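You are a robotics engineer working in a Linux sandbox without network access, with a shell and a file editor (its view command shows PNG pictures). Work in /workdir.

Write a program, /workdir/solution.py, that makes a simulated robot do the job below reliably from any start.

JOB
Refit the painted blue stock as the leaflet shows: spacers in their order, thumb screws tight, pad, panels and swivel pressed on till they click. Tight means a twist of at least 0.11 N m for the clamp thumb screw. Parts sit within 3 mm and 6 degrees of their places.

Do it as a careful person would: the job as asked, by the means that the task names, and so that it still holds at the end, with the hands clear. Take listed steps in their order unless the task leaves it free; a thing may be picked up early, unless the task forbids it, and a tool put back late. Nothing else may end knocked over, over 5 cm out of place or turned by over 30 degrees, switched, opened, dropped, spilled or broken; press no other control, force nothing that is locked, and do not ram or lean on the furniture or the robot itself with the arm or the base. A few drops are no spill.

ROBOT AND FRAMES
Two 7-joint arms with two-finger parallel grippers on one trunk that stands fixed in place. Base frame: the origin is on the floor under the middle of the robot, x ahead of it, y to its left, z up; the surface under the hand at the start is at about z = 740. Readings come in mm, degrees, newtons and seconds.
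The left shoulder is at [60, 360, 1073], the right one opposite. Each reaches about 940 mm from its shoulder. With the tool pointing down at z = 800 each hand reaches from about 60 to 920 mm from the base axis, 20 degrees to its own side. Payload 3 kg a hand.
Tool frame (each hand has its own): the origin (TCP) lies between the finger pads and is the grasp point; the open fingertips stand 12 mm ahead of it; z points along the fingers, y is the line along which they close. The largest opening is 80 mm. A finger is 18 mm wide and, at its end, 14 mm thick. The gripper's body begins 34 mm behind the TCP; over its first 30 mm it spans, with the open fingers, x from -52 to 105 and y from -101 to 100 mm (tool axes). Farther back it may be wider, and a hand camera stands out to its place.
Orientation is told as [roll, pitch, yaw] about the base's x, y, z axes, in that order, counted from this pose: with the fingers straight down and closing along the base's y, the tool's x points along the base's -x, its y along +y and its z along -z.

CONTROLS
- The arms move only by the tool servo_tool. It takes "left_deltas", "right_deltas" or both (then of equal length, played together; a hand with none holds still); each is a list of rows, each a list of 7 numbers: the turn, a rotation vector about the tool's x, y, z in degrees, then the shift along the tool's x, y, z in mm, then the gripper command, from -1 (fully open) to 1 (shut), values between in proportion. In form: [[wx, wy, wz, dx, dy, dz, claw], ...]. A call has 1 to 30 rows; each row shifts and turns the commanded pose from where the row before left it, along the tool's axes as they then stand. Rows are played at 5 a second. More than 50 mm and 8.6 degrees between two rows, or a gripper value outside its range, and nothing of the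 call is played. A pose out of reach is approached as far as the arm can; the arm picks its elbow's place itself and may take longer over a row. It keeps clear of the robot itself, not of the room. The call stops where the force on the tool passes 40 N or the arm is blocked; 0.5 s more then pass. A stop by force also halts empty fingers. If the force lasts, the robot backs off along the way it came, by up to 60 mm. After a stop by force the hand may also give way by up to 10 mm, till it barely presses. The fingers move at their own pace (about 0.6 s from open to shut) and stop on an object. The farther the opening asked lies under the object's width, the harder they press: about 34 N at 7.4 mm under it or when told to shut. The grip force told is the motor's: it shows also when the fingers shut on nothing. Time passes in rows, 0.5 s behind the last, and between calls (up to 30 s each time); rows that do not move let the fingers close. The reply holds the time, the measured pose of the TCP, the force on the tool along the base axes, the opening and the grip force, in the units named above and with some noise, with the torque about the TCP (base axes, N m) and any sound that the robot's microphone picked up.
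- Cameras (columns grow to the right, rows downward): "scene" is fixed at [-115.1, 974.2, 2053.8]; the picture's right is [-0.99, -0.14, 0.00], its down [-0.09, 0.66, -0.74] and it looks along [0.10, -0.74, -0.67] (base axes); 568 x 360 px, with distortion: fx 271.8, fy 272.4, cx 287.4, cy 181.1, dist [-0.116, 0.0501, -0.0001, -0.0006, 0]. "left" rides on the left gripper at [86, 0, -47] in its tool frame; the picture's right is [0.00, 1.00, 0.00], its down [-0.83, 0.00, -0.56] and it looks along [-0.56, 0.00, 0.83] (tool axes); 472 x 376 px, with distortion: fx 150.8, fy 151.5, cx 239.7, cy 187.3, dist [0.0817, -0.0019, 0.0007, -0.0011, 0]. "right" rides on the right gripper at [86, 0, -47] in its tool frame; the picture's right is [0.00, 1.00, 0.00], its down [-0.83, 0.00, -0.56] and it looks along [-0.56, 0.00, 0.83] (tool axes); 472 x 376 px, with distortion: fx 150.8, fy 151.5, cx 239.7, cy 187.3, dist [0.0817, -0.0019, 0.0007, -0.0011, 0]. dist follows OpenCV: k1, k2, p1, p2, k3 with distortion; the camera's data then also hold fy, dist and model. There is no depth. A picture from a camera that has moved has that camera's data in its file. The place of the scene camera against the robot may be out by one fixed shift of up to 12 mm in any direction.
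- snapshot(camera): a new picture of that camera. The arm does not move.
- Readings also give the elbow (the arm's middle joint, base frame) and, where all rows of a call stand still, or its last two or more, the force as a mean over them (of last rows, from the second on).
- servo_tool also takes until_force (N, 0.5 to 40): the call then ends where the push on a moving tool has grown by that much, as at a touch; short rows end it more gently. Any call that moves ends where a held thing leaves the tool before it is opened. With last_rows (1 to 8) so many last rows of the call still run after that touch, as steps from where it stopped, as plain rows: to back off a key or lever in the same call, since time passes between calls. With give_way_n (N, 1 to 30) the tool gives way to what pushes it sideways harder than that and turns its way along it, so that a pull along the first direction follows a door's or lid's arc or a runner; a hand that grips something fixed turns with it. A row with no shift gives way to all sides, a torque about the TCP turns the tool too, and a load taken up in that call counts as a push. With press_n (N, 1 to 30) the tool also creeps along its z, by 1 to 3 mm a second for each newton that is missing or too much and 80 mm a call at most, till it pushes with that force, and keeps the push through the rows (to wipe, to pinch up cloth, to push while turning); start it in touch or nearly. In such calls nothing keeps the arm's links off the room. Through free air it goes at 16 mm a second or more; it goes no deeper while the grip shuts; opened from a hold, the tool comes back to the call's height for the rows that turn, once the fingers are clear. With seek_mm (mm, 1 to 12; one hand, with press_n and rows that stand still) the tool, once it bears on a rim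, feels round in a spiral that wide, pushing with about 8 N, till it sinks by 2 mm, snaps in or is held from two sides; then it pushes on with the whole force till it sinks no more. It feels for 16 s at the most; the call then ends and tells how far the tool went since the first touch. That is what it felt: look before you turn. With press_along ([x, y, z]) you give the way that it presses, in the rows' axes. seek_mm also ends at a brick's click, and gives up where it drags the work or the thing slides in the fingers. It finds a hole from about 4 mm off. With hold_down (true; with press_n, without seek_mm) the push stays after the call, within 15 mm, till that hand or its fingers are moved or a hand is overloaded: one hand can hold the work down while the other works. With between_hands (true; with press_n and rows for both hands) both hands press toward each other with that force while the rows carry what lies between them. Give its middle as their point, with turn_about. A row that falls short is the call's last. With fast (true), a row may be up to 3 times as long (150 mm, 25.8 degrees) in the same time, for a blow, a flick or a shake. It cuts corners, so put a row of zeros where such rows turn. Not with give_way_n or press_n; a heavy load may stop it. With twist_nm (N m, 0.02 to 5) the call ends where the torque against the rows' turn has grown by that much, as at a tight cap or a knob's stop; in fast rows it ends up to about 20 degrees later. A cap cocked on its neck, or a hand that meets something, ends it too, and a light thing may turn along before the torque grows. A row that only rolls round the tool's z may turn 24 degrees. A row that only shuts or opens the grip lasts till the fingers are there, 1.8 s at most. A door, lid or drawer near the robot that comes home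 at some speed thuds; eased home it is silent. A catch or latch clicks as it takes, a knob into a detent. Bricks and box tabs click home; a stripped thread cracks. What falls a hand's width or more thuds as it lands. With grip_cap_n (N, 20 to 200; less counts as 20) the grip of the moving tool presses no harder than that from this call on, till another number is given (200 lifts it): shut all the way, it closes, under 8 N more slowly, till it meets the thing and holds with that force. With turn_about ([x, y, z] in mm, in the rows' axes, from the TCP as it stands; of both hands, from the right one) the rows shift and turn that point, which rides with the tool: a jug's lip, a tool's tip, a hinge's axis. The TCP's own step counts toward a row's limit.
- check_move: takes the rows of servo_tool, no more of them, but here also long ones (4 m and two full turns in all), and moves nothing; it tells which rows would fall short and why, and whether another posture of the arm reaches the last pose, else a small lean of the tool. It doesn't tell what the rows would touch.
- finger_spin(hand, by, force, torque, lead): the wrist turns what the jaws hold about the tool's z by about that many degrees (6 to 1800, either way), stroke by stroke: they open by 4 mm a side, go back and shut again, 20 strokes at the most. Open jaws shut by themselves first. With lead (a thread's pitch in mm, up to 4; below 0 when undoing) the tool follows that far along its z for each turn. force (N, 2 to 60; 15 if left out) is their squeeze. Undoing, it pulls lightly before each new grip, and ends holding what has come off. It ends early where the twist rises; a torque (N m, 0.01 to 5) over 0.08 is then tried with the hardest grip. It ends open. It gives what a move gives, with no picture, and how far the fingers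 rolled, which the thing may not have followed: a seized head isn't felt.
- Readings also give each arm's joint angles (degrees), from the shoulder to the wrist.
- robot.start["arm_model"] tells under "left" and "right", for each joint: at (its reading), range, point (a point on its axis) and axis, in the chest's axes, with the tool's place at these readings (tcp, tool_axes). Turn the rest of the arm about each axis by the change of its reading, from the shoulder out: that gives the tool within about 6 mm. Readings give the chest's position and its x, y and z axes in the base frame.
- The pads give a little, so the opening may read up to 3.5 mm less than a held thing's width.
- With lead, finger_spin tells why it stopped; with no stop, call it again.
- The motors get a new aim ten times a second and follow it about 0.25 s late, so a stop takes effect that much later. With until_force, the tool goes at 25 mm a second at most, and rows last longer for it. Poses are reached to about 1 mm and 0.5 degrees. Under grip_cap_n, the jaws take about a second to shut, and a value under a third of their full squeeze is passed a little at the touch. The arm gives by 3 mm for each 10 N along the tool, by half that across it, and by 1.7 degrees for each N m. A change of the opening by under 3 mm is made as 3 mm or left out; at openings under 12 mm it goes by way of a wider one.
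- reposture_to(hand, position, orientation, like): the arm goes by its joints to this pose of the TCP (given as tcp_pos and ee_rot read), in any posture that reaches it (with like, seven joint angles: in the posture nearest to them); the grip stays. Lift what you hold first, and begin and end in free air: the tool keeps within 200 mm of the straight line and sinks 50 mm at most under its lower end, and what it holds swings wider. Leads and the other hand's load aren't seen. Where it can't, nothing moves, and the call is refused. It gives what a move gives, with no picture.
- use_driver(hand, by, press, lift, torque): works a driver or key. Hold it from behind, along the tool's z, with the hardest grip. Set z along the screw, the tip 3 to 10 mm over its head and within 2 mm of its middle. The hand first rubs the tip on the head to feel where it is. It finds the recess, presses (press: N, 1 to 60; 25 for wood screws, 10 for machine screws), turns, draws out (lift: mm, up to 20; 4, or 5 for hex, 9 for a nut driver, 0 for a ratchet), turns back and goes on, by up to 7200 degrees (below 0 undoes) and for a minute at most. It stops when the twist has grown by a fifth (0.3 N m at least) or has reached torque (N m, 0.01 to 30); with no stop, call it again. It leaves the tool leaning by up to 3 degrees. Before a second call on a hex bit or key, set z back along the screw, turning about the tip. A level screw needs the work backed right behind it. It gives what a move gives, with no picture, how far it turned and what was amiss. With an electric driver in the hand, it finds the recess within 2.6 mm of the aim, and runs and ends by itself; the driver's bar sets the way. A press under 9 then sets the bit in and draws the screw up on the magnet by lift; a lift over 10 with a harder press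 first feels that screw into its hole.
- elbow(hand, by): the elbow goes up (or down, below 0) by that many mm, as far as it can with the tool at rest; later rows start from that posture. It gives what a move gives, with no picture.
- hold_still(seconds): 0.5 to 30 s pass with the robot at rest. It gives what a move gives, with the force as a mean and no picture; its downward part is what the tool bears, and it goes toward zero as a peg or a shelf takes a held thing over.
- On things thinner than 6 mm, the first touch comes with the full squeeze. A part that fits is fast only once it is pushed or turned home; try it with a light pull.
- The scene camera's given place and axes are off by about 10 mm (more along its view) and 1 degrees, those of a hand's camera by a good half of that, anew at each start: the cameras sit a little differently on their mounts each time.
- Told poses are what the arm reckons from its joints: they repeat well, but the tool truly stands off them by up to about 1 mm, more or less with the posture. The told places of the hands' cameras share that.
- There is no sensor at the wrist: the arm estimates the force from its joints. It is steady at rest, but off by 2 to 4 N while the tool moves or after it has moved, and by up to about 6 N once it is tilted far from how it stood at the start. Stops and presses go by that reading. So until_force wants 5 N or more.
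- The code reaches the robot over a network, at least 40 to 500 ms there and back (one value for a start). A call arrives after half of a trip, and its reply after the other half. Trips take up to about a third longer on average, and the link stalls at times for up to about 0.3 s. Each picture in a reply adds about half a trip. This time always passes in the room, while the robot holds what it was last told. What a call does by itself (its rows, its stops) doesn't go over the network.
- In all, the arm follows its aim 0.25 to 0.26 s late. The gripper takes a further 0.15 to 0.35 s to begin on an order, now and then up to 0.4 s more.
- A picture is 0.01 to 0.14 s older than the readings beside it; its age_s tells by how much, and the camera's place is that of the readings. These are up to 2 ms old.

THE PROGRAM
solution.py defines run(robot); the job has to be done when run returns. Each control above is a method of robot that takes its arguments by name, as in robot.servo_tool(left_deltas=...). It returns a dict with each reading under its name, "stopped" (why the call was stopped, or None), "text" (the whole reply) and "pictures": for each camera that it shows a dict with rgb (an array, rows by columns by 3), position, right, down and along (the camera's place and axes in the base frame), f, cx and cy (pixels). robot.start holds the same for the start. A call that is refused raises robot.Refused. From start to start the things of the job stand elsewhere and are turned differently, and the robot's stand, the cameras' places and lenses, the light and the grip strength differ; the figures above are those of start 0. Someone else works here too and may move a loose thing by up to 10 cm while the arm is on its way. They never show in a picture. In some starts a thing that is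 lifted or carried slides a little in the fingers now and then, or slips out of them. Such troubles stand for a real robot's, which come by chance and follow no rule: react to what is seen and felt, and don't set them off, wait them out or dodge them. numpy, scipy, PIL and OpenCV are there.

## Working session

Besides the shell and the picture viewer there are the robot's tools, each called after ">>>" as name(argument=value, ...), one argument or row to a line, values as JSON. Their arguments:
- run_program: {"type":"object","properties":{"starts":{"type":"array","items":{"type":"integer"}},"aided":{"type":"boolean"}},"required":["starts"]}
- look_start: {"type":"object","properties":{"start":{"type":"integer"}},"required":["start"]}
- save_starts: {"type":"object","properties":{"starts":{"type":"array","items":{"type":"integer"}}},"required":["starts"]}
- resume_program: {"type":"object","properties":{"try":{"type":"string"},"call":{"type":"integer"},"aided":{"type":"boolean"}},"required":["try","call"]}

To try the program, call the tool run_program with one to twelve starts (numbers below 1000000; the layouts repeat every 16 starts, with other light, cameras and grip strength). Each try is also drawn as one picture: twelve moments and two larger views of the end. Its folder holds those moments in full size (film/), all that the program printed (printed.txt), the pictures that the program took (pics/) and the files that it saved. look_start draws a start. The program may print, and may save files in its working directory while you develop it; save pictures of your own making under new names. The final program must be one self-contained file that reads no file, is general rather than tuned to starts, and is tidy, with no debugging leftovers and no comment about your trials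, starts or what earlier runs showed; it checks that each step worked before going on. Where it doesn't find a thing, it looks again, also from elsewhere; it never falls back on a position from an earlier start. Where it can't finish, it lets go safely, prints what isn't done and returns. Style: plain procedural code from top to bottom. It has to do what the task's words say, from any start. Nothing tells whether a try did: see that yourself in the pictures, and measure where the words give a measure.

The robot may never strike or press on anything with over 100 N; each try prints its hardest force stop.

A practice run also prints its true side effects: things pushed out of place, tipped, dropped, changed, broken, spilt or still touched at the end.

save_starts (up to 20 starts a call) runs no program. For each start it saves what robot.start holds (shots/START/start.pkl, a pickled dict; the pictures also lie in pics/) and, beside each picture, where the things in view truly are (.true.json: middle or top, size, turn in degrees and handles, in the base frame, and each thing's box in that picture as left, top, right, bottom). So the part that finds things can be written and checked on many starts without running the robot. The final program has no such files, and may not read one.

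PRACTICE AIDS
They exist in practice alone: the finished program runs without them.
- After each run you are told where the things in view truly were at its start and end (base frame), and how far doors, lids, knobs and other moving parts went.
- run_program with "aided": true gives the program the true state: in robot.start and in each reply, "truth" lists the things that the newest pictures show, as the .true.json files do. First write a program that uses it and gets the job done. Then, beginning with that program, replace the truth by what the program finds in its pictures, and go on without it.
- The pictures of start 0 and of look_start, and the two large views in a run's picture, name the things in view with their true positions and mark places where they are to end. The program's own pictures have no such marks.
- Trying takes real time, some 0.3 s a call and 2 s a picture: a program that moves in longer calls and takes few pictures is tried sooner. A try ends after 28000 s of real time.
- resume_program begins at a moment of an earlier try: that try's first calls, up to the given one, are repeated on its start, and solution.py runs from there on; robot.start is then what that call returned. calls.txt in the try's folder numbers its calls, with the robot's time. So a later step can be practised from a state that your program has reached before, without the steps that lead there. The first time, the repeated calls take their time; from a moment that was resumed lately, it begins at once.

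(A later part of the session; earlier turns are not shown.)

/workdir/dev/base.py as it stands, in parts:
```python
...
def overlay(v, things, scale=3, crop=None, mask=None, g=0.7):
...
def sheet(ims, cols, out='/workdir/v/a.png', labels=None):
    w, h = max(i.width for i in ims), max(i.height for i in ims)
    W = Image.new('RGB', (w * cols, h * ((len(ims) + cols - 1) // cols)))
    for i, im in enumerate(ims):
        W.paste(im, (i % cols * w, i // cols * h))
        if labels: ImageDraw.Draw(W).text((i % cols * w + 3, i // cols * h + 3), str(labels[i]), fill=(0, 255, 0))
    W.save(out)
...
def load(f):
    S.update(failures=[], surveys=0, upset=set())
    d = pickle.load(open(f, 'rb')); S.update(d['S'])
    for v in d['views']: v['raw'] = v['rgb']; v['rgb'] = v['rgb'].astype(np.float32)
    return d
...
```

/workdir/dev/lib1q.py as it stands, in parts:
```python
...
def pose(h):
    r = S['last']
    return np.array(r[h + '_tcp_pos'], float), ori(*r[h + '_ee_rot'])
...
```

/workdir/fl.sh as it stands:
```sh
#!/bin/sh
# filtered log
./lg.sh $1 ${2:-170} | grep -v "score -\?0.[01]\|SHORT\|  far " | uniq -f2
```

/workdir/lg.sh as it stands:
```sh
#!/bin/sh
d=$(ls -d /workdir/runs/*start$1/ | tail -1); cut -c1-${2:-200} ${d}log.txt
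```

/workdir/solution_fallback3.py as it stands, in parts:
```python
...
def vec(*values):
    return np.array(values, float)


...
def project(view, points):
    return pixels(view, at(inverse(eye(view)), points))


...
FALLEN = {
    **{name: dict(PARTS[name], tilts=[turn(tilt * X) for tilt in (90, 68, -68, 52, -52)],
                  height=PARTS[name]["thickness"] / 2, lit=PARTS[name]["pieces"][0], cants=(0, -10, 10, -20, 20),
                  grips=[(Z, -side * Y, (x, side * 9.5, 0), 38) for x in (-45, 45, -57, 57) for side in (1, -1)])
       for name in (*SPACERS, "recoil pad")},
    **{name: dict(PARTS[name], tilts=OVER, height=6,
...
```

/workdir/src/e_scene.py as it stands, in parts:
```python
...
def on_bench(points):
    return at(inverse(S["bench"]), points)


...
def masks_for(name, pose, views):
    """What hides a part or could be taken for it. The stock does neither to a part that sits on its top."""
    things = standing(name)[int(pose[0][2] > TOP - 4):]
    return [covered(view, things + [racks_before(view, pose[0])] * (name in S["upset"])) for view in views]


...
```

>>> run_program(
  starts=[220,232,233,234,235,236,237,238,239,240,241,242],
  aided=true,
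)

```text
start 220: the program ran to its end; ended at 1373 s after 954 calls; force stops 0; side effects: none; picture: runs/093_start220/film.png
truly, at the start (base frame, mm): white butt spacer middle [635.0, -264.0, 771.0], turned 0.0 degrees; grey butt spacer middle [635.0, -159.0, 771.0], turned 0.0 degrees; orange butt spacer middle [635.0, -212.0, 771.0], turned 0.0 degrees; blue cheek rest middle [470.0, -28.0, 771.0], turned 66.0 degrees; black recoil pad middle [635.0, -318.0, 771.0], turned 0.0 degrees; clamp thumb screw middle [535.0, 351.0, 766.0], turned -147.0 degrees; clamp thumb screw middle [508.0, 258.0, 766.0], turned -112.0 degrees; carbon side panel middle [743.0, 431.0, 755.0], turned 129.0 degrees; rubber grip panel middle [632.0, 403.0, 762.0], turned 132.0 degrees; push button swivel middle [469.0, 345.0, 784.0], turned 0.0 degrees; blue butt stock middle [626.0, 143.0, 785.0], turned -90.0 degrees; beige work board middle [580.0, 70.0, 764.0], turned -90.0 degrees
truly, at the end (base frame, mm): white butt spacer middle [622.0, -28.0, 784.0], turned -2.0 degrees; grey butt spacer middle [622.0, -36.0, 784.0], turned -2.0 degrees; orange butt spacer middle [621.0, -44.0, 784.0], turned -1.0 degrees; blue cheek rest middle [585.0, 70.0, 785.0], turned -91.0 degrees; black recoil pad middle [621.0, -62.0, 785.0], turned -1.0 degrees; clamp thumb screw middle [596.0, 31.0, 808.0], turned -165.0 degrees; clamp thumb screw middle [598.0, 109.0, 808.0], turned 167.0 degrees; carbon side panel middle [648.0, 95.0, 805.0], turned 89.0 degrees; rubber grip panel middle [651.0, 241.0, 806.0], turned 88.0 degrees; push button swivel middle [653.0, -1.0, 815.0], turned -92.0 degrees; blue butt stock middle [625.0, 143.0, 785.0], turned -91.0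 degrees; beige work board middle [580.0, 71.0, 764.0], turned -90.0 degrees; stock leaflet middle [911.0, 48.0, 873.0], turned -93.0 degrees
done

start 232: the program ran to its end; ended at 1841 s after 1149 calls; force stops 0; side effects: none; picture: runs/093_start232/film.png
truly, at the start (base frame, mm): white butt spacer middle [535.0, -214.0, 771.0], turned 0.0 degrees; grey butt spacer middle [535.0, -109.0, 771.0], turned 0.0 degrees; orange butt spacer middle [535.0, -162.0, 771.0], turned 0.0 degrees; blue cheek rest middle [367.0, -49.0, 771.0], turned 85.0 degrees; black recoil pad middle [535.0, -268.0, 771.0], turned 0.0 degrees; clamp thumb screw middle [371.0, 358.0, 765.0], turned -6.0 degrees; clamp thumb screw middle [336.0, 214.0, 765.0], turned -55.0 degrees; carbon side panel middle [537.0, 502.0, 764.0], turned -140.0 degrees; rubber grip panel middle [321.0, 278.0, 756.0], turned 91.0 degrees; push button swivel middle [369.0, 395.0, 784.0], turned 0.0 degrees; blue butt stock middle [526.0, 192.0, 785.0], turned -90.0 degrees; beige work board middle [480.0, 120.0, 764.0], turned -90.0 degrees; stock leaflet middle [805.0, 179.0, 873.0], turned -101.0 degrees
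truly, at the end (base frame, mm): white butt spacer middle [525.0, 22.0, 784.0], turned -1.0 degrees; grey butt spacer middle [525.0, 14.0, 784.0], turned -1.0 degrees; orange butt spacer middle [525.0, 6.0, 784.0], turned -1.0 degrees; blue cheek rest middle [487.0, 120.0, 785.0], turned -91.0 degrees; black recoil pad middle [525.0, -11.0, 785.0], turned -1.0 degrees; clamp thumb screw middle [499.0, 159.0, 808.0], turned 48.0 degrees; clamp thumb screw middle [498.0, 81.0, 808.0], turned -162.0 degrees; carbon side panel middle [549.0, 146.0, 805.0], turned 89.0 degrees; rubber grip panel middle [551.0, 292.0, 806.0], turned 90.0 degrees; push button swivel middle [556.0, 50.0, 815.0], turned -92.0 degrees; blue butt stock middle [525.0, 194.0, 785.0], turned -91.0 degrees; beige work board middle [480.0, 121.0, 764.0], turned -90.0 degrees; stock leaflet middle [805.0, 179.0, 873.0], turned -101.0 degrees
trying again: the second thumb screw did not find its holes
done

start 233: the program ran to its end; ended at 1506 s after 965 calls; force stops 0; side effects: none; picture: runs/093_start233/film.png
truly, at the start (base frame, mm): white butt spacer middle [685.0, -364.0, 771.0], turned 0.0 degrees; grey butt spacer middle [685.0, -259.0, 771.0], turned 0.0 degrees; orange butt spacer middle [685.0, -312.0, 771.0], turned 0.0 degrees; blue cheek rest middle [503.0, -278.0, 771.0], turned -100.0 degrees; black recoil pad middle [685.0, -418.0, 771.0], turned 0.0 degrees; clamp thumb screw middle [647.0, 414.0, 753.0], turned -7.0 degrees; clamp thumb screw middle [470.0, 36.0, 754.0], turned 132.0 degrees; carbon side panel middle [780.0, 280.0, 755.0], turned 31.0 degrees; rubber grip panel middle [482.0, 393.0, 757.0], turned -21.0 degrees; push button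 swivel middle [519.0, 245.0, 784.0], turned 0.0 degrees; blue butt stock middle [676.0, 43.0, 785.0], turned -90.0 degrees; beige work board middle [630.0, -30.0, 764.0], turned -90.0 degrees
truly, at the end (base frame, mm): white butt spacer middle [675.0, -128.0, 784.0], turned -1.0 degrees; grey butt spacer middle [674.0, -136.0, 784.0], turned -1.0 degrees; orange butt spacer middle [674.0, -144.0, 784.0], turned -1.0 degrees; blue cheek rest middle [636.0, -30.0, 785.0], turned -91.0 degrees; black recoil pad middle [674.0, -162.0, 785.0], turned -1.0 degrees; clamp thumb screw middle [648.0, -70.0, 808.0], turned -162.0 degrees; clamp thumb screw middle [650.0, 8.0, 808.0], turned -137.0 degrees; carbon side panel middle [700.0, -5.0, 805.0], turned -91.0 degrees; rubber grip panel middle [703.0, 141.0, 806.0], turned 90.0 degrees; push button swivel middle [706.0, -101.0, 815.0], turned -93.0 degrees; blue butt stock middle [677.0, 43.0, 785.0], turned -91.0 degrees; beige work board middle [630.0, -29.0, 764.0], turned -90.0 degrees; stock leaflet middle [963.0, -43.0, 873.0], turned -95.0 degrees
done

start 234: the program ran to its end; ended at 1541 s after 971 calls; force stops 0; side effects: none; picture: runs/093_start234/film.png
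truly, at the start (base frame, mm): white butt spacer middle [685.0, -264.0, 771.0], turned 0.0 degrees; grey butt spacer middle [685.0, -159.0, 771.0], turned 0.0 degrees; orange butt spacer middle [685.0, -212.0, 771.0], turned 0.0 degrees; blue cheek rest middle [505.0, -41.0, 771.0], turned 41.0 degrees; black recoil pad middle [685.0, -318.0, 771.0], turned 0.0 degrees; clamp thumb screw middle [477.0, 476.0, 765.0], turned -105.0 degrees; clamp thumb screw middle [579.0, 106.0, 765.0], turned 53.0 degrees; carbon side panel middle [789.0, 402.0, 755.0], turned -163.0 degrees; rubber grip panel middle [554.0, 252.0, 762.0], turned 21.0 degrees; push button swivel middle [519.0, 345.0, 784.0], turned 0.0 degrees; blue butt stock middle [676.0, 143.0, 785.0], turned -90.0 degrees; beige work board middle [630.0, 70.0, 764.0], turned -90.0 degrees; stock leaflet middle [933.0, -2.0, 873.0], turned -93.0 degrees
truly, at the end (base frame, mm): white butt spacer middle [671.0, -29.0, 784.0], turned -2.0 degrees; grey butt spacer middle [671.0, -37.0, 784.0], turned -2.0 degrees; orange butt spacer middle [671.0, -45.0, 784.0], turned -2.0 degrees; blue cheek rest middle [634.0, 70.0, 785.0], turned -92.0 degrees; black recoil pad middle [670.0, -62.0, 785.0], turned -2.0 degrees; clamp thumb screw middle [648.0, 108.0, 808.0], turned 140.0 degrees; clamp thumb screw middle [646.0, 30.0, 808.0], turned 105.0 degrees; carbon side panel middle [698.0, 94.0, 805.0], turned -92.0 degrees; rubber grip panel middle [703.0, 240.0, 806.0], turned -92.0 degrees; push button swivel middle [702.0, -2.0, 815.0], turned -92.0 degrees; blue butt stock middle [676.0, 143.0, 785.0], turned -92.0 degrees; beige work board middle [630.0, 71.0, 764.0], turned -90.0 degrees; stock leaflet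 middle [933.0, -2.0, 873.0], turned -93.0 degrees
done

start 235: the program ran to its end; ended at 1607 s after 1157 calls; force stops 0; side effects: none; picture: runs/093_start235/film.png
truly, at the start (base frame, mm): white butt spacer middle [585.0, -364.0, 771.0], turned 0.0 degrees; grey butt spacer middle [585.0, -259.0, 771.0], turned 0.0 degrees; orange butt spacer middle [585.0, -312.0, 771.0], turned 0.0 degrees; blue cheek rest middle [432.0, -436.0, 771.0], turned 103.0 degrees; black recoil pad middle [585.0, -418.0, 771.0], turned 0.0 degrees; clamp thumb screw middle [526.0, 247.0, 765.0], turned 147.0 degrees; clamp thumb screw middle [481.0, 343.0, 761.0], turned 156.0 degrees; carbon side panel middle [415.0, 144.0, 760.0], turned -77.0 degrees; rubber grip panel middle [662.0, 319.0, 763.0], turned -47.0 degrees; push button swivel middle [419.0, 245.0, 784.0], turned 0.0 degrees; blue butt stock middle [576.0, 42.0, 785.0], turned -90.0 degrees; beige work board middle [530.0, -30.0, 764.0], turned -90.0 degrees; stock leaflet middle [870.0, 2.0, 873.0], turned -108.0 degrees
truly, at the end (base frame, mm): white butt spacer middle [574.0, -127.0, 784.0], turned -1.0 degrees; grey butt spacer middle [574.0, -135.0, 784.0], turned -1.0 degrees; orange butt spacer middle [574.0, -144.0, 784.0], turned -1.0 degrees; blue cheek rest middle [536.0, -29.0, 785.0], turned -91.0 degrees; black recoil pad middle [573.0, -161.0, 785.0], turned -1.0 degrees; clamp thumb screw middle [549.0, 9.0, 808.0], turned 157.0 degrees; clamp thumb screw middle [548.0, -69.0, 808.0], turned -135.0 degrees; carbon side panel middle [599.0, -4.0, 805.0], turned -91.0 degrees; rubber grip panel middle [602.0, 142.0, 806.0], turned -91.0 degrees; push button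 swivel middle [605.0, -100.0, 815.0], turned -94.0 degrees; blue butt stock middle [576.0, 44.0, 785.0], turned -91.0 degrees; beige work board middle [530.0, -28.0, 764.0], turned -90.0 degrees; stock leaflet middle [870.0, 2.0, 873.0], turned -108.0 degrees
trying again: the carbon panel has slipped
done

start 236: the program ran to its end; ended at 1459 s after 962 calls; force stops 0; side effects: none; picture: runs/093_start236/film.png
truly, at the start (base frame, mm): white butt spacer middle [635.0, -264.0, 771.0], turned 0.0 degrees; grey butt spacer middle [635.0, -159.0, 771.0], turned 0.0 degrees; orange butt spacer middle [635.0, -212.0, 771.0], turned 0.0 degrees; blue cheek rest middle [470.0, -28.0, 771.0], turned 66.0 degrees; black recoil pad middle [635.0, -318.0, 771.0], turned 0.0 degrees; clamp thumb screw middle [535.0, 351.0, 766.0], turned -147.0 degrees; clamp thumb screw middle [508.0, 258.0, 766.0], turned -112.0 degrees; carbon side panel middle [743.0, 431.0, 755.0], turned 129.0 degrees; rubber grip panel middle [632.0, 403.0, 762.0], turned 132.0 degrees; push button swivel middle [469.0, 345.0, 784.0], turned 0.0 degrees; blue butt stock middle [626.0, 143.0, 785.0], turned -90.0 degrees; beige work board middle [580.0, 70.0, 764.0], turned -90.0 degrees; stock leaflet middle [911.0, 48.0, 873.0], turned -93.0 degrees
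truly, at the end (base frame, mm): white butt spacer middle [623.0, -29.0, 784.0], turned -1.0 degrees; grey butt spacer middle [623.0, -37.0, 784.0], turned -1.0 degrees; orange butt spacer middle [622.0, -45.0, 784.0], turned -1.0 degrees; blue cheek rest middle [585.0, 69.0, 785.0], turned -92.0 degrees; black recoil pad middle [622.0, -63.0, 785.0], turned -1.0 degrees; clamp thumb screw middle [599.0, 108.0, 808.0], turned -163.0 degrees; clamp thumb screw middle [597.0, 30.0, 808.0], turned 166.0 degrees; carbon side panel middle [649.0, 94.0, 805.0], turned 89.0 degrees; rubber grip panel middle [653.0, 240.0, 806.0], turned 88.0 degrees; push button swivel middle [654.0, -2.0, 815.0], turned -92.0 degrees; blue butt stock middle [626.0, 142.0, 785.0], turned -91.0 degrees; beige work board middle [580.0, 71.0, 764.0], turned -90.0 degrees; stock leaflet middle [911.0, 48.0, 873.0], turned -93.0 degrees
done

start 237: the program ran to its end; ended at 1382 s after 970 calls; force stops 0; side effects: none; picture: runs/093_start237/film.png
truly, at the start (base frame, mm): white butt spacer middle [635.0, -264.0, 771.0], turned 0.0 degrees; grey butt spacer middle [635.0, -159.0, 771.0], turned 0.0 degrees; orange butt spacer middle [635.0, -212.0, 771.0], turned 0.0 degrees; blue cheek rest middle [469.0, -338.0, 771.0], turned 114.0 degrees; black recoil pad middle [635.0, -318.0, 771.0], turned 0.0 degrees; clamp thumb screw middle [616.0, 449.0, 765.0], turned -62.0 degrees; clamp thumb screw middle [517.0, 158.0, 765.0], turned 10.0 degrees; carbon side panel middle [729.0, 435.0, 756.0], turned -177.0 degrees; rubber grip panel middle [482.0, 258.0, 762.0], turned 125.0 degrees; push button swivel middle [469.0, 345.0, 784.0], turned 0.0 degrees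; blue butt stock middle [626.0, 143.0, 785.0], turned -90.0 degrees; beige work board middle [580.0, 70.0, 764.0], turned -90.0 degrees; wooden rod handle middle [860.0, 545.0, 811.0], turned -90.0 degrees; stock leaflet middle [918.0, 30.0, 873.0], turned -88.0 degrees
truly, at the end (base frame, mm): white butt spacer middle [625.0, -28.0, 784.0], turned -1.0 degrees; grey butt spacer middle [626.0, -36.0, 784.0], turned -1.0 degrees; orange butt spacer middle [626.0, -44.0, 784.0], turned -1.0 degrees; blue cheek rest middle [586.0, 70.0, 785.0], turned -92.0 degrees; black recoil pad middle [625.0, -61.0, 785.0], turned -1.0 degrees; clamp thumb screw middle [600.0, 108.0, 808.0], turned 135.0 degrees; clamp thumb screw middle [599.0, 30.0, 808.0], turned -170.0 degrees; carbon side panel middle [650.0, 96.0, 805.0], turned 89.0 degrees; rubber grip panel middle [652.0, 242.0, 806.0], turned 89.0 degrees; push button swivel middle [657.0, -1.0, 815.0], turned -91.0 degrees; blue butt stock middle [626.0, 144.0, 785.0], turned -91.0 degrees; beige work board middle [580.0, 71.0, 764.0], turned -90.0 degrees; stock leaflet middle [918.0, 30.0, 873.0], turned -88.0 degrees
trying again: the rubber panel has slipped
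done

start 238: the program ran to its end; ended at 1856 s after 1063 calls; force stops 0; side effects: none; picture: runs/093_start238/film.png
truly, at the start (base frame, mm): white butt spacer middle [585.0, -364.0, 771.0], turned 0.0 degrees; grey butt spacer middle [585.0, -259.0, 771.0], turned 0.0 degrees; orange butt spacer middle [585.0, -312.0, 771.0], turned 0.0 degrees; blue cheek rest middle [420.0, 22.0, 771.0], turned 163.0 degrees; black recoil pad middle [585.0, -418.0, 771.0], turned 0.0 degrees; clamp thumb screw middle [531.0, 268.0, 765.0], turned 119.0 degrees; clamp thumb screw middle [690.0, 341.0, 765.0], turned -45.0 degrees; carbon side panel middle [630.0, 320.0, 764.0], turned -90.0 degrees; rubber grip panel middle [496.0, 356.0, 762.0], turned 88.0 degrees; push button swivel middle [419.0, 245.0, 784.0], turned 0.0 degrees; blue butt stock middle [576.0, 43.0, 785.0], turned -90.0 degrees; beige work board middle [530.0, -30.0, 764.0], turned -90.0 degrees; stock leaflet middle [842.0, -49.0, 873.0], turned -89.0 degrees
truly, at the end (base frame, mm): white butt spacer middle [575.0, -128.0, 784.0], turned -1.0 degrees; grey butt spacer middle [575.0, -136.0, 784.0], turned -1.0 degrees; orange butt spacer middle [575.0, -144.0, 784.0], turned -1.0 degrees; blue cheek rest middle [537.0, -30.0, 785.0], turned -91.0 degrees; black recoil pad middle [575.0, -161.0, 785.0], turned -1.0 degrees; clamp thumb screw middle [550.0, 9.0, 808.0], turned -175.0 degrees; clamp thumb screw middle [549.0, -69.0, 808.0], turned -109.0 degrees; carbon side panel middle [600.0, -4.0, 805.0], turned -91.0 degrees; rubber grip panel middle [602.0, 142.0, 806.0], turned 89.0 degrees; push button swivel middle [606.0, -100.0, 815.0], turned -91.0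 degrees; blue butt stock middle [576.0, 44.0, 785.0], turned -91.0 degrees; beige work board middle [530.0, -29.0, 764.0], turned -90.0 degrees; stock leaflet middle [842.0, -49.0, 873.0], turned -89.0 degrees
trying again: the orange spacer has slipped
done

start 239: the program ran to its end; ended at 1843 s after 972 calls; force stops 0; side effects: none; picture: runs/093_start239/film.png
truly, at the start (base frame, mm): white butt spacer middle [635.0, -314.0, 771.0], turned 0.0 degrees; grey butt spacer middle [635.0, -209.0, 771.0], turned 0.0 degrees; orange butt spacer middle [635.0, -262.0, 771.0], turned 0.0 degrees; blue cheek rest middle [480.0, 9.0, 771.0], turned 118.0 degrees; black recoil pad middle [635.0, -368.0, 771.0], turned 0.0 degrees; clamp thumb screw middle [592.0, 301.0, 766.0], turned -168.0 degrees; clamp thumb screw middle [504.0, 348.0, 766.0], turned -15.0 degrees; carbon side panel middle [746.0, 376.0, 755.0], turned 41.0 degrees; rubber grip panel middle [484.0, 162.0, 762.0], turned 160.0 degrees; push button swivel middle [469.0, 295.0, 784.0], turned 0.0 degrees; blue butt stock middle [626.0, 93.0, 785.0], turned -90.0 degrees; beige work board middle [580.0, 20.0, 764.0], turned -90.0 degrees; stock leaflet middle [908.0, 17.0, 873.0], turned -84.0 degrees
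truly, at the end (base frame, mm): white butt spacer middle [626.0, -77.0, 784.0], turned -1.0 degrees; grey butt spacer middle [626.0, -85.0, 784.0], turned -1.0 degrees; orange butt spacer middle [626.0, -93.0, 784.0], turned -1.0 degrees; blue cheek rest middle [585.0, 20.0, 785.0], turned -91.0 degrees; black recoil pad middle [625.0, -111.0, 785.0], turned -1.0 degrees; clamp thumb screw middle [601.0, 59.0, 808.0], turned 169.0 degrees; clamp thumb screw middle [599.0, -19.0, 808.0], turned -164.0 degrees; carbon side panel middle [651.0, 46.0, 805.0], turned 89.0 degrees; rubber grip panel middle [654.0, 192.0, 806.0], turned 89.0 degrees; push button swivel middle [657.0, -50.0, 815.0], turned -91.0 degrees; blue butt stock middle [628.0, 94.0, 785.0], turned -91.0 degrees; beige work board middle [580.0, 21.0, 764.0], turned -90.0 degrees; stock leaflet middle [908.0, 17.0, 873.0], turned -84.0 degrees
done

start 240: the program ran to its end; ended at 1575 s after 1127 calls; force stops 0; side effects: none; picture: runs/093_start240/film.png
truly, at the start (base frame, mm): white butt spacer middle [685.0, -314.0, 771.0], turned 0.0 degrees; grey butt spacer middle [685.0, -209.0, 771.0], turned 0.0 degrees; orange butt spacer middle [685.0, -262.0, 771.0], turned 0.0 degrees; blue cheek rest middle [514.0, -399.0, 771.0], turned 156.0 degrees; black recoil pad middle [685.0, -368.0, 771.0], turned 0.0 degrees; clamp thumb screw middle [567.0, 453.0, 765.0], turned 56.0 degrees; clamp thumb screw middle [528.0, 129.0, 765.0], turned -60.0 degrees; carbon side panel middle [745.0, 370.0, 764.0], turned 167.0 degrees; rubber grip panel middle [584.0, 347.0, 763.0], turned 107.0 degrees; push button swivel middle [519.0, 295.0, 784.0], turned 0.0 degrees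; blue butt stock middle [676.0, 93.0, 785.0], turned -90.0 degrees; beige work board middle [630.0, 20.0, 764.0], turned -90.0 degrees; stock leaflet middle [960.0, 79.0, 873.0], turned -87.0 degrees
truly, at the end (base frame, mm): white butt spacer middle [675.0, -78.0, 784.0], turned -1.0 degrees; grey butt spacer middle [675.0, -86.0, 784.0], turned -1.0 degrees; orange butt spacer middle [675.0, -94.0, 784.0], turned -1.0 degrees; blue cheek rest middle [637.0, 20.0, 785.0], turned -91.0 degrees; black recoil pad middle [675.0, -111.0, 785.0], turned -1.0 degrees; clamp thumb screw middle [649.0, -19.0, 808.0], turned 34.0 degrees; clamp thumb screw middle [650.0, 59.0, 808.0], turned 46.0 degrees; carbon side panel middle [700.0, 46.0, 805.0], turned 89.0 degrees; rubber grip panel middle [703.0, 192.0, 806.0], turned 89.0 degrees; push button swivel middle [655.0, -95.0, 811.0], turned -13.0 degrees; blue butt stock middle [677.0, 94.0, 785.0], turned -91.0 degrees; beige work board middle [630.0, 21.0, 764.0], turned -90.0 degrees; stock leaflet middle [960.0, 79.0, 873.0], turned -87.0 degrees
trying again: the swivel has slipped
trying again: the swivel was not gripped well
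trying again: the swivel is not where it was
trying again: the swivel is not where it was
trying again: the swivel is nowhere to be seen
trying again: the swivel is not where it was

start 241: the program ran to its end; ended at 1555 s after 997 calls; force stops 0; side effects: none; picture: runs/093_start241/film.png
truly, at the start (base frame, mm): white butt spacer middle [585.0, -214.0, 771.0], turned 0.0 degrees; grey butt spacer middle [585.0, -109.0, 771.0], turned 0.0 degrees; orange butt spacer middle [585.0, -162.0, 771.0], turned 0.0 degrees; blue cheek rest middle [417.0, -43.0, 771.0], turned 140.0 degrees; black recoil pad middle [585.0, -268.0, 771.0], turned 0.0 degrees; clamp thumb screw middle [358.0, 242.0, 749.0], turned -129.0 degrees; clamp thumb screw middle [474.0, 115.0, 765.0], turned -51.0 degrees; carbon side panel middle [637.0, 502.0, 764.0], turned -179.0 degrees; rubber grip panel middle [444.0, 339.0, 762.0], turned 69.0 degrees; push button swivel middle [419.0, 395.0, 784.0], turned 0.0 degrees; blue butt stock middle [576.0, 193.0, 785.0], turned -90.0 degrees; beige work board middle [530.0, 120.0, 764.0], turned -90.0 degrees; stock leaflet middle [813.0, 137.0, 873.0], turned -89.0 degrees
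truly, at the end (base frame, mm): white butt spacer middle [575.0, 21.0, 784.0], turned -1.0 degrees; grey butt spacer middle [575.0, 13.0, 784.0], turned -1.0 degrees; orange butt spacer middle [575.0, 5.0, 784.0], turned -1.0 degrees; blue cheek rest middle [537.0, 119.0, 785.0], turned -91.0 degrees; black recoil pad middle [574.0, -12.0, 785.0], turned -1.0 degrees; clamp thumb screw middle [549.0, 80.0, 808.0], turned 135.0 degrees; clamp thumb screw middle [550.0, 158.0, 808.0], turned -168.0 degrees; carbon side panel middle [600.0, 145.0, 805.0], turned 89.0 degrees; rubber grip panel middle [602.0, 291.0, 806.0], turned 89.0 degrees; push button swivel middle [606.0, 48.0, 815.0], turned -93.0 degrees; blue butt stock middle [576.0, 193.0, 785.0], turned -91.0 degrees; beige work board middle [530.0, 121.0, 764.0], turned -90.0 degrees; stock leaflet middle [813.0, 137.0, 873.0], turned -89.0 degrees
done

start 242: the program ran to its end; ended at 1856 s after 1161 calls; force stops 0; side effects: none; picture: runs/093_start242/film.png
truly, at the start (base frame, mm): white butt spacer middle [635.0, -264.0, 771.0], turned 0.0 degrees; grey butt spacer middle [635.0, -159.0, 771.0], turned 0.0 degrees; orange butt spacer middle [635.0, -212.0, 771.0], turned 0.0 degrees; blue cheek rest middle [466.0, -235.0, 771.0], turned 93.0 degrees; black recoil pad middle [635.0, -318.0, 771.0], turned 0.0 degrees; clamp thumb screw middle [739.0, 278.0, 765.0], turned -77.0 degrees; clamp thumb screw middle [459.0, 192.0, 765.0], turned -54.0 degrees; carbon side panel middle [680.0, 420.0, 764.0], turned -90.0 degrees; rubber grip panel middle [617.0, 392.0, 762.0], turned -178.0 degrees; push button swivel middle [469.0, 345.0, 784.0], turned 0.0 degrees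; blue butt stock middle [626.0, 143.0, 785.0], turned -90.0 degrees; stock leaflet middle [928.0, 192.0, 873.0], turned -88.0 degrees; beige work board middle [580.0, 70.0, 764.0], turned -90.0 degrees
truly, at the end (base frame, mm): white butt spacer middle [624.0, -28.0, 784.0], turned -2.0 degrees; grey butt spacer middle [624.0, -36.0, 784.0], turned -2.0 degrees; orange butt spacer middle [623.0, -44.0, 784.0], turned -2.0 degrees; blue cheek rest middle [585.0, 70.0, 785.0], turned -91.0 degrees; black recoil pad middle [623.0, -62.0, 785.0], turned -1.0 degrees; clamp thumb screw middle [598.0, 31.0, 808.0], turned -169.0 degrees; clamp thumb screw middle [600.0, 108.0, 808.0], turned 47.0 degrees; carbon side panel middle [649.0, 95.0, 805.0], turned -91.0 degrees; rubber grip panel middle [653.0, 241.0, 806.0], turned 88.0 degrees; push button swivel middle [655.0, -1.0, 815.0], turned -92.0 degrees; blue butt stock middle [626.0, 143.0, 785.0], turned -91.0 degrees; beige work board middle [580.0, 71.0, 764.0], turned -90.0 degrees; stock leaflet middle [928.0, 192.0, 873.0], turned -88.0 degrees
trying again: the white spacer has slipped
done
```

```bash
cd /workdir && ./lg.sh 240 190 | awk '/PART swivel/{p=1} p' | grep -v "score -\?0.0\|SHORT" | uniq -f2 | head -70; echo; ./fl.sh 232 170 | grep -A22 "PART second" | head -50
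```

```text
 884  1284 PART swivel real 722
 896  1297    stock [  1.1   1.  785.2] yaw -1.1 err [0.1 1.  0.2] yaw -1.0
 908  1307    fit swivel score 0.42 at [-156.3  202.   779.6] yaw 89.7 tilt 0.5 | err [0.1 0.4 1.2] true yaw 0.0 tilt 0 pics [136]
 909  1307   pick left swivel cost 0.6 lean [-0.5  0.1] yaw 11 at [0.  0.  8.5] cant None
 917  1316     shut on 12.6 miss [-0.2 -0.2 -0.2] F [-0.5 -1.6 -2.1] J [10.5, 20.6, -2.1, 143.1, 4.0, 16.0, 15.7]
 918  1318    picked w 12.4
 923  1325 TROUBLE <run_path>.Trouble: the swivel has slipped ['f', 'refit', 'bring', 'drop_in', 'f', 'look_in_hand', 'check_grip']
 925  1327 PART swivel real 745
 925  1327   recover swivel
 934  1333    far swivel score 0.20 at [  -1.7 -244.7  758.1] yaw 103.9 tilt 84.6 | err [ 12.3 -47.2 -52.3] true yaw -24.0 tilt 88 pics [140]
 934  1333    fit swivel score 0.44 at [ -18.  -206.3  811.6] yaw 118.1 tilt 85.3 | err [ -6.2 -10.1   1. ] true yaw -24.0 tilt 88 pics [140]
 934  1333    fit swivel score 0.14 at [  30.3 -143.7  806.1] yaw -161.6 tilt 86.0 | err [47.  42.7 -4.5] true yaw -24.0 tilt 88 pics [140]
 942  1344    fit swivel score 0.11 at [ -10.9 -209.8  808.6] yaw 106.0 tilt 85.8 | err [  3.  -12.3  -2. ] true yaw -24.0 tilt 88 pics [142]
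 950  1355    fit swivel score 0.17 at [ -10.2 -209.8  809.6] yaw 75.1 tilt 85.2 | err [  6.9 -12.3  -1. ] true yaw -24.0 tilt 88 pics [144]
 954  1363   carry swivel to [  30.8 -144.   810.6] yaw -91
 954  1363   pick left swivel cost 4.0 lean [ 4.7 -1.2] yaw -105 at [-11.5   0.   -8.5] cant None
 959  1373     shut on 0.0 miss [ 0.4 -0.2  0. ] F [ 0.6 -0.3 -0.5] J [30.1, 63.9, 17.4, 56.3, -22.3, 64.6, -56.9]
 960  1374 TROUBLE <run_path>.Trouble: the swivel was not gripped well ['f', 'refit', 'f', 'recover', 'rearrange', 'f', 'carry', 'f', 'pick']
 962  1377 PART swivel real 796
 962  1377   survey
 992  1402    leaflet [186. -20.   0.] 2.9 score 0.61
 992  1402   recover swivel
1002  1412 TROUBLE <run_path>.Trouble: the swivel is not where it was ['f', 'refit', 'f', 'recover', 'locate']
1004  1418 PART swivel real 817
1004  1418   survey
1034  1447    leaflet [186. -20.   0.] 2.9 score 0.60
1034  1447    far swivel score 0.12 at [ 28.2 474.3 748.2] yaw -163.6 tilt 63.6 | err [ 45.4 664.9 -60.2] true yaw -13.0 tilt 90 pics [156]
1034  1447   recover swivel
1048  1467 TROUBLE <run_path>.Trouble: the swivel is not where it was ['f', 'refit', 'f', 'recover', 'locate']
1050  1483 PART swivel real 858
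1050  1483   survey
1081  1510    leaflet [186. -20.   0.] 2.9 score 0.60
1081  1510 TROUBLE <run_path>.Trouble: the swivel is nowhere to be seen ['f', 'refit']
1083  1520 PART swivel real 878
1083  1520   survey
1113  1543    leaflet [186. -20.   0.] 2.9 score 0.61
1113  1543    far swivel score 0.11 at [ 29.6 479.9 749.1] yaw -139.3 tilt 65.8 | err [ 46.9 666.7 -59.6] true yaw -13.0 tilt 90 pics [173]
1113  1543    far swivel score 0.17 at [ 12.5 134.3 804.7] yaw -94.9 tilt 67.1 | err [ 34.2 318.1  -4.1] true yaw -13.0 tilt 90 pics [173]
1113  1543    far swivel score 0.23 at [-74.7   8.9 808.7] yaw 11.6 tilt 71.1 | err [-48.3 197.8  -0.4] true yaw -13.0 tilt 90 pics [173]
1113  1543   recover swivel
1125  1562 TROUBLE <run_path>.Trouble: the swivel is not where it was ['f', 'refit', 'f', 'recover', 'locate']

 745  1161 PART second thumb screw real 655
 757  1170    stock [ -0.4   1.2 785.2] yaw 0.0 err [0.3 0.2 0.2] yaw 0.0
 770  1182    fit second thumb screw score 0.48 at [-137.4   71.   767.2] yaw 170.5 tilt 67.9 | err [-0.2  0.4  0.5] true yaw 6.0 tilt 66 pics [112]
 771  1182   pick left second thumb screw cost 10.1 lean [ -0.2 -15.4] yaw 179 at [0. 0. 0.] cant None
 776  1197     shut on 25.5 miss [ 0.  -0.   0.2] F [-0.7  2.1  0.9] J [-22.0, 20.9, 25.1, 151.7, -125.4, 10.5, -56.0]
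 777  1199    picked w 25.5
 782  1209    inhand second thumb screw shift [ 0.  -0.2 -0.8] turn [ 0.1 -0.2 -0.2] w 25.5 at [ -26.9 -113.1  868.7] yaw -150.0 tilt 0.1 | err [-0.9 -0.1  0.2] true yaw 
 787  1216 TROUBLE <run_path>.Trouble: the second thumb screw did not find its holes ['f', 'refit', 'bring', 'drop_in', 'hop']
 791  1226    inhand second thumb screw shift [0.  0.5 1.4] turn [-0.2 -0.4  0.6] w 25.5 at [-136.4   71.3  825.1] yaw -2.0 tilt 67.4 | err [0.6 0.6 0.2] true yaw 11.0 ti
 795  1235      feel left [ -0.  -0. -21.] went 15.9 at [-137.7   71.8  766.9] F [-0.5  1.6  0.7] stop
 799  1244 PART second thumb screw real 700
 799  1244   survey
 830  1282    leaflet [182.  -0.   0.] -11.8 score 0.61
 830  1282   recover second thumb screw
 844  1296    fit second thumb screw score 0.43 at [-137.    66.6  766.6] yaw -135.7 tilt 69.5 | err [ 0.2 -0.2  1.3] true yaw -28.0 tilt 67 pics [125]
 844  1296    fit second thumb screw score 0.43 at [-137.    66.6  766.7] yaw -136.9 tilt 69.3 | err [ 0.2 -0.2  1.3] true yaw -28.0 tilt 67 pics [125]
 857  1311    stock [ -0.4   1.2 785.3] yaw 0.0 err [0.3 0.2 0.3] yaw 0.0
 870  1322    fit second thumb screw score 0.45 at [-137.    66.6  767. ] yaw 157.0 tilt 69.2 | err [ 0.1 -0.3  1.6] true yaw -28.0 tilt 67 pics [131]
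 871  1322   pick left second thumb screw cost 24.1 lean [  2.1 -16.6] yaw -173 at [1.6 0.  1.2] cant None
 876  1339     shut on 25.3 miss [ 0.1  0.2 -0.3] F [-2.4  2.8  0.1] J [-7.6, 18.6, 14.3, 151.6, -125.2, 10.0, -43.0]
 877  1341    picked w 25.3
 883  1353    inhand second thumb screw shift [ 0.1 -0.3 -0.5] turn [ 0.1 -1.4 -0.2] w 25.3 at [ -27.1 -112.9  867.2] yaw -149.9 tilt 1.5 | err [-0.8  0.1  0.7] true yaw 
 885  1357      feel left [ -0.   -0.  -13.5] went 2.7 at [ -27.  -112.5  836.5] F [0.6 4.1 1.3] stop
 889  1363      feel left [ -0.   -0.  -13.5] went 11.0 at [ -29.1 -112.5  828.2] F [-0.1  3.1 -0.4] stop
 901  1380       fingers rolled: 720.0
 915  1542       fingers rolled: 1.0
 915  1542       STOP the twist at the wrist rose to the torque asked for
 928  1578    stock [ -1.5   0.7 785.3] yaw -0.5 err [ 0.2 -0.3  0.3] yaw -1.0
 928  1578    fit second thumb screw score 0.45 at [ -28.2 -112.1  820.8] yaw -2.0 tilt 10.6 | err [2.8 1.  0.5] true yaw -162.0 tilt 0 pics [136]
 928  1578   home second thumb screw
 928  1578 PART rubber panel real 858
 943  1598    stock [ -0.3   1.7 784.5] yaw -0.3 err [ 1.4  0.7 -0.5] yaw -1.0
 952  1608    fit rubber panel score 0.75 at [-204.1   86.3  754.6] yaw -2.7 tilt 23.2 | err [0.6 0.4 0.6] true yaw 91.0 tilt 23 pics [142]
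```

```bash
cd /workdir && cat src/h_handle.py
```

```text
# ---------------------------------------------------------------- handling parts

def approach(hand, name, p, R, jaws):
    """Lowers the fingers beside a loose part, after a last look whether it is still there.

    The pose counts as a failure until the caller strikes it off.
    """
    S["failures"].append((p, R))
    travel(hand, p, R, jaws)
    if forget_missing([snap(hand)], [name]):
        raise Trouble("the %s has been moved" % name)
    settle(hand, p, R, guard=9, step=5)
    if np.linalg.norm(tool(hand)[0] - p) > 2.5:
        raise Trouble("the fingers did not get down beside the %s" % name)


def pick(hand, name, grasp):
    approach(hand, name, *chain(S["poses"][name], grasp["pose"]), grasp["jaws"])
    width = grip(hand, 0)
    if abs(width - grasp["width"]) > 3.5:
        grip(hand, grasp["jaws"])
        raise Trouble("the %s was not gripped well" % name)
    S["failures"].pop()
    S["held"][hand] = [name, inverse(grasp["pose"]), width, S["poses"].pop(name)]
    if shift(hand, 12 * Z, step=4):
        check_grip(hand)
        raise Trouble("the %s did not come up" % name)


def holding_pose(hand, pose):
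    """Where the tool has to be for the held part to be in this pose."""
    return chain(pose, inverse(S["held"][hand][1]))


def let_go(hand, spread=12.0, aside=0 * Z):
    name, held, width = S["held"].pop(hand)[:3]
    S["poses"][name] = chain(tool(hand), held)
    S["jaws"][hand] = width + spread
    shift(hand, 0.0, rest=4)
    if aside.any():
        shift(hand, aside)
    shift(hand, 25 * Z, step=8)


def touch_down(hand, pose):
    """Brings the held part down until it bears on what it is to lie on in this pose."""
    travel(hand, *holding_pose(hand, pose))
    look_in_hand(hand)
    p, R = holding_pose(hand, pose)
    if settle(hand, p + 15 * Z, R, guard=9, step=5):
        check_grip(hand)
        raise Trouble("something is in the way of the %s" % S["held"][hand][0])
    feel(hand, -21 * Z)
    check_grip(hand)


def rearrange(hand, name, away=0.0):
    """Carries a part to a free place from which it can go straight to its seat, or else nudges it so that it can
    be gripped. One that has fallen over goes by way of the other hand. Returns whether any of this could be done."""
    if has_fallen(name, S["poses"][name]):
        park(hand)
        stroke, plan = None, rescue(hand, name)
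    else:
        stroke = levelling_stroke(hand, name)
        plan = None if stroke else relocation(hand, name, away)
    if plan:
        carry(hand, name, *plan)
        return True
    return nudge(hand, name, stroke or pushing_stroke(hand, name))


def nudge(hand, name, stroke):
    """Does a planned stroke, if there is one. Returns whether there was."""
    if not stroke:
        return False
    start, by, after = stroke
    approach(hand, name, *start, 0)
    S["failures"].pop()
    short = np.linalg.norm(by) - feel(hand, by, 7, 4)
    S["poses"][name] = after[0] - short * unit(by) * vec(1, 1, 0), after[1]
    shift(hand, -4 * unit(by) if by[2] == 0 else 4 * Z, step=2)
    shift(hand, 30 * Z, step=10)
    return True


def push_clear(hand, name):
    """Pushes a stray part that the fingers have missed twice to a roomier place. Returns whether it did."""
    place = S["poses"][name][0]
    missed = sum(np.linalg.norm(p - place) < 65 for p, _ in S["failures"])
    at_home = "home" in PARTS[name] and np.linalg.norm(place - home(name)[0]) < 10
    stroke = missed > 1 and not at_home and pushing_stroke(hand, name)
    if stroke:
        S["failures"].clear()
    return nudge(hand, name, stroke)


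def set_aside(name, away=0.0):
    hand = hand_for(name)
    take_over(hand)
    locate(hand, name)
    if not rearrange(hand, name, away):
        raise Trouble("there is no way to move the %s" % name)


def carry(hand, name, grasp, place):
    pick(hand, name, grasp.get("given", grasp))
    if "given" in grasp:
        pass_on(hand, grasp, place)
        hand = other(hand)
    if name == "swivel":
        return drop_in(hand, name)
    touch_down(hand, place)
    let_go(hand)


def pass_on(giver, grasp, place):
    """The other hand comes in from its side and grips the part that the giver holds up; the giver then leaves."""
    taker, name = other(giver), S["held"][giver][0]
    travel(giver, *holding_pose(giver, grasp["meeting"]))
    shift(giver, 0.0, rest=1)
    check_grip(giver)
    p, R = chain(chain(tool(giver), S["held"][giver][1]), grasp["pose"])
    travel(taker, p - 60 * R[:, 2] + 150 * SIDE[taker] * Y, R, grasp["jaws"])
    stopped = move(taker, p - 60 * R[:, 2], step=15) or settle(taker, p, guard=9, step=5)
    missed = stopped or abs(grip(taker, 0) - grasp["width"]) > 3.5
    if missed:
        S["failures"].append(chain(S["held"][giver][3], grasp["given"]["pose"]))
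    else:
        del S["held"][giver]
        S["held"][taker] = [name, inverse(grasp["pose"]), opening(taker), place]
    hand, jaws = (taker, grasp["jaws"]) if missed else (giver, grasp["given"]["jaws"])
    grip(hand, jaws)
    shift(hand, -60 * tool(hand)[1][:, 2], step=8)
    shift(hand, 150 * SIDE[hand] * Y)
    park(hand)
    if missed:
        raise Trouble("the %s was not passed on" % name)


def clear_zones(name):
    """Moves other parts, the small ones first, out of the zones where the hands have yet to work."""
    for stray in loose()[::-1] * 3:
        pose = S["poses"][stray]
        points = on_bench(at(pose, PARTS[stray]["hull"]))[:, :2]
        inside = [((points > zone.min(0)[:2]) & (points < zone.max(0)[:2])).all(1).any()
                  for zone in zones_to_keep(stray)]
        if stray != name and not on_stock(stray, pose) and any(inside):
            set_aside(stray)


def make_room(hand, name):
    """Moves a part's nearest loose neighbour away, or else pushes the part as far as can be done.

    Returns whether either could be done.
    """
    strays = [stray for stray in loose() if stray != name and "home" not in PARTS[stray]]
    distance, stray = min(((np.linalg.norm(S["poses"][stray][0] - S["poses"][name][0]), stray) for stray in strays),
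                          default=(math.inf, None))
    if distance < 140 and stray not in S["stuck"]:
        S["stuck"].add(stray)
        set_aside(stray, 120.0)
        S["stuck"].remove(stray)
        take_over(hand)
        return True
    return nudge(hand, name, pushing_stroke(hand, name, last_resort=True))


def fetch(hand, name):
    """Takes up a part in a grip that suits its seat; where there is none, it or its neighbour is moved first."""
    for _ in range(8):
        locate(hand, name)
        if push_clear(hand, name):
            continue
        grasp = direct_grasp(hand, name)
        if grasp:
            return pick(hand, name, grasp)
        if not (rearrange(hand, name) or make_room(hand, name)):
            break
    raise Trouble("the %s cannot be gripped for its seat" % name)


def withdraw():
    """After a mishap: notes where a part has dropped, lays back what is still held and takes the hands up."""
    for hand in HANDS:
        take_pose_as_aim(hand)
    for hand in HANDS:
        if hand in S["held"] and abs(opening(hand) - S["held"][hand][2]) > 3:
            name, held, _, origin = S["held"].pop(hand)
            p, R = chain(tool(hand), held)
            drop = 0.0 if on_stock(name, (p, R)) else clearance(height_map(), (p, R), PARTS[name]["hull"])
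            S["poses"][name] = origin if np.linalg.norm((p - origin[0])[:2]) < 10 else (p - max(drop, 0) * Z, R)
            S["upset"].add(name)
        if hand in S["held"]:
            try:
                park(other(hand))
                touch_down(hand, S["held"][hand][3])
            except Trouble:
                feel(hand, -70 * Z, step=3)
            let_go(hand)
        shift(hand, max(0.0, 865 - tool(hand)[0][2]) * Z, step=10)
```

```bash
cd /workdir && ls runs/093_start240/*.pkl | tail -22 | xargs -n1 basename | tr '\n' ' '; cat > dev/u4.py <<'EOF'
exec(open('dev/base.py').read())
ims = []
for n in (140, 142, 144):
    d = load('runs/093_start240/fit%03d.pkl' % n); pose = d['result'][0]
    print(n, d['result'][1], on_bench(pose[0]), len(d['views']))
    for v in d['views']:
        m = masks_for('swivel', pose, [v])[0]
        im = overlay(v, [(FALLEN['swivel'], pose)], 4, None, mask=m * 0)
        c = project(v, [vec(657, -98, 811)])[0] * 4
        ims.append(im.crop((int(c[0] - 200), int(c[1] - 170), int(c[0] + 200), int(c[1] + 170))))
sheet(ims, 3)
EOF
python3 dev/u4.py
```

```text
hand118.pkl hand129.pkl state0127.pkl state0205.pkl state0277.pkl state0351.pkl state0490.pkl state0572.pkl state0687.pkl state0757.pkl state0817.pkl state0884.pkl state0925.pkl state0962.pkl state1004.pkl state1050.pkl state1083.pkl survey021.pkl survey153.pkl survey162.pkl survey172.pkl survey179.pkl 140 0.1446734529610559 [  30.32 -143.71  806.08] 2
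142 0.11336509627171171 [ -10.93 -209.81  808.56] 2
144 0.1670698790235503 [ -10.19 -209.82  809.55] 2
```

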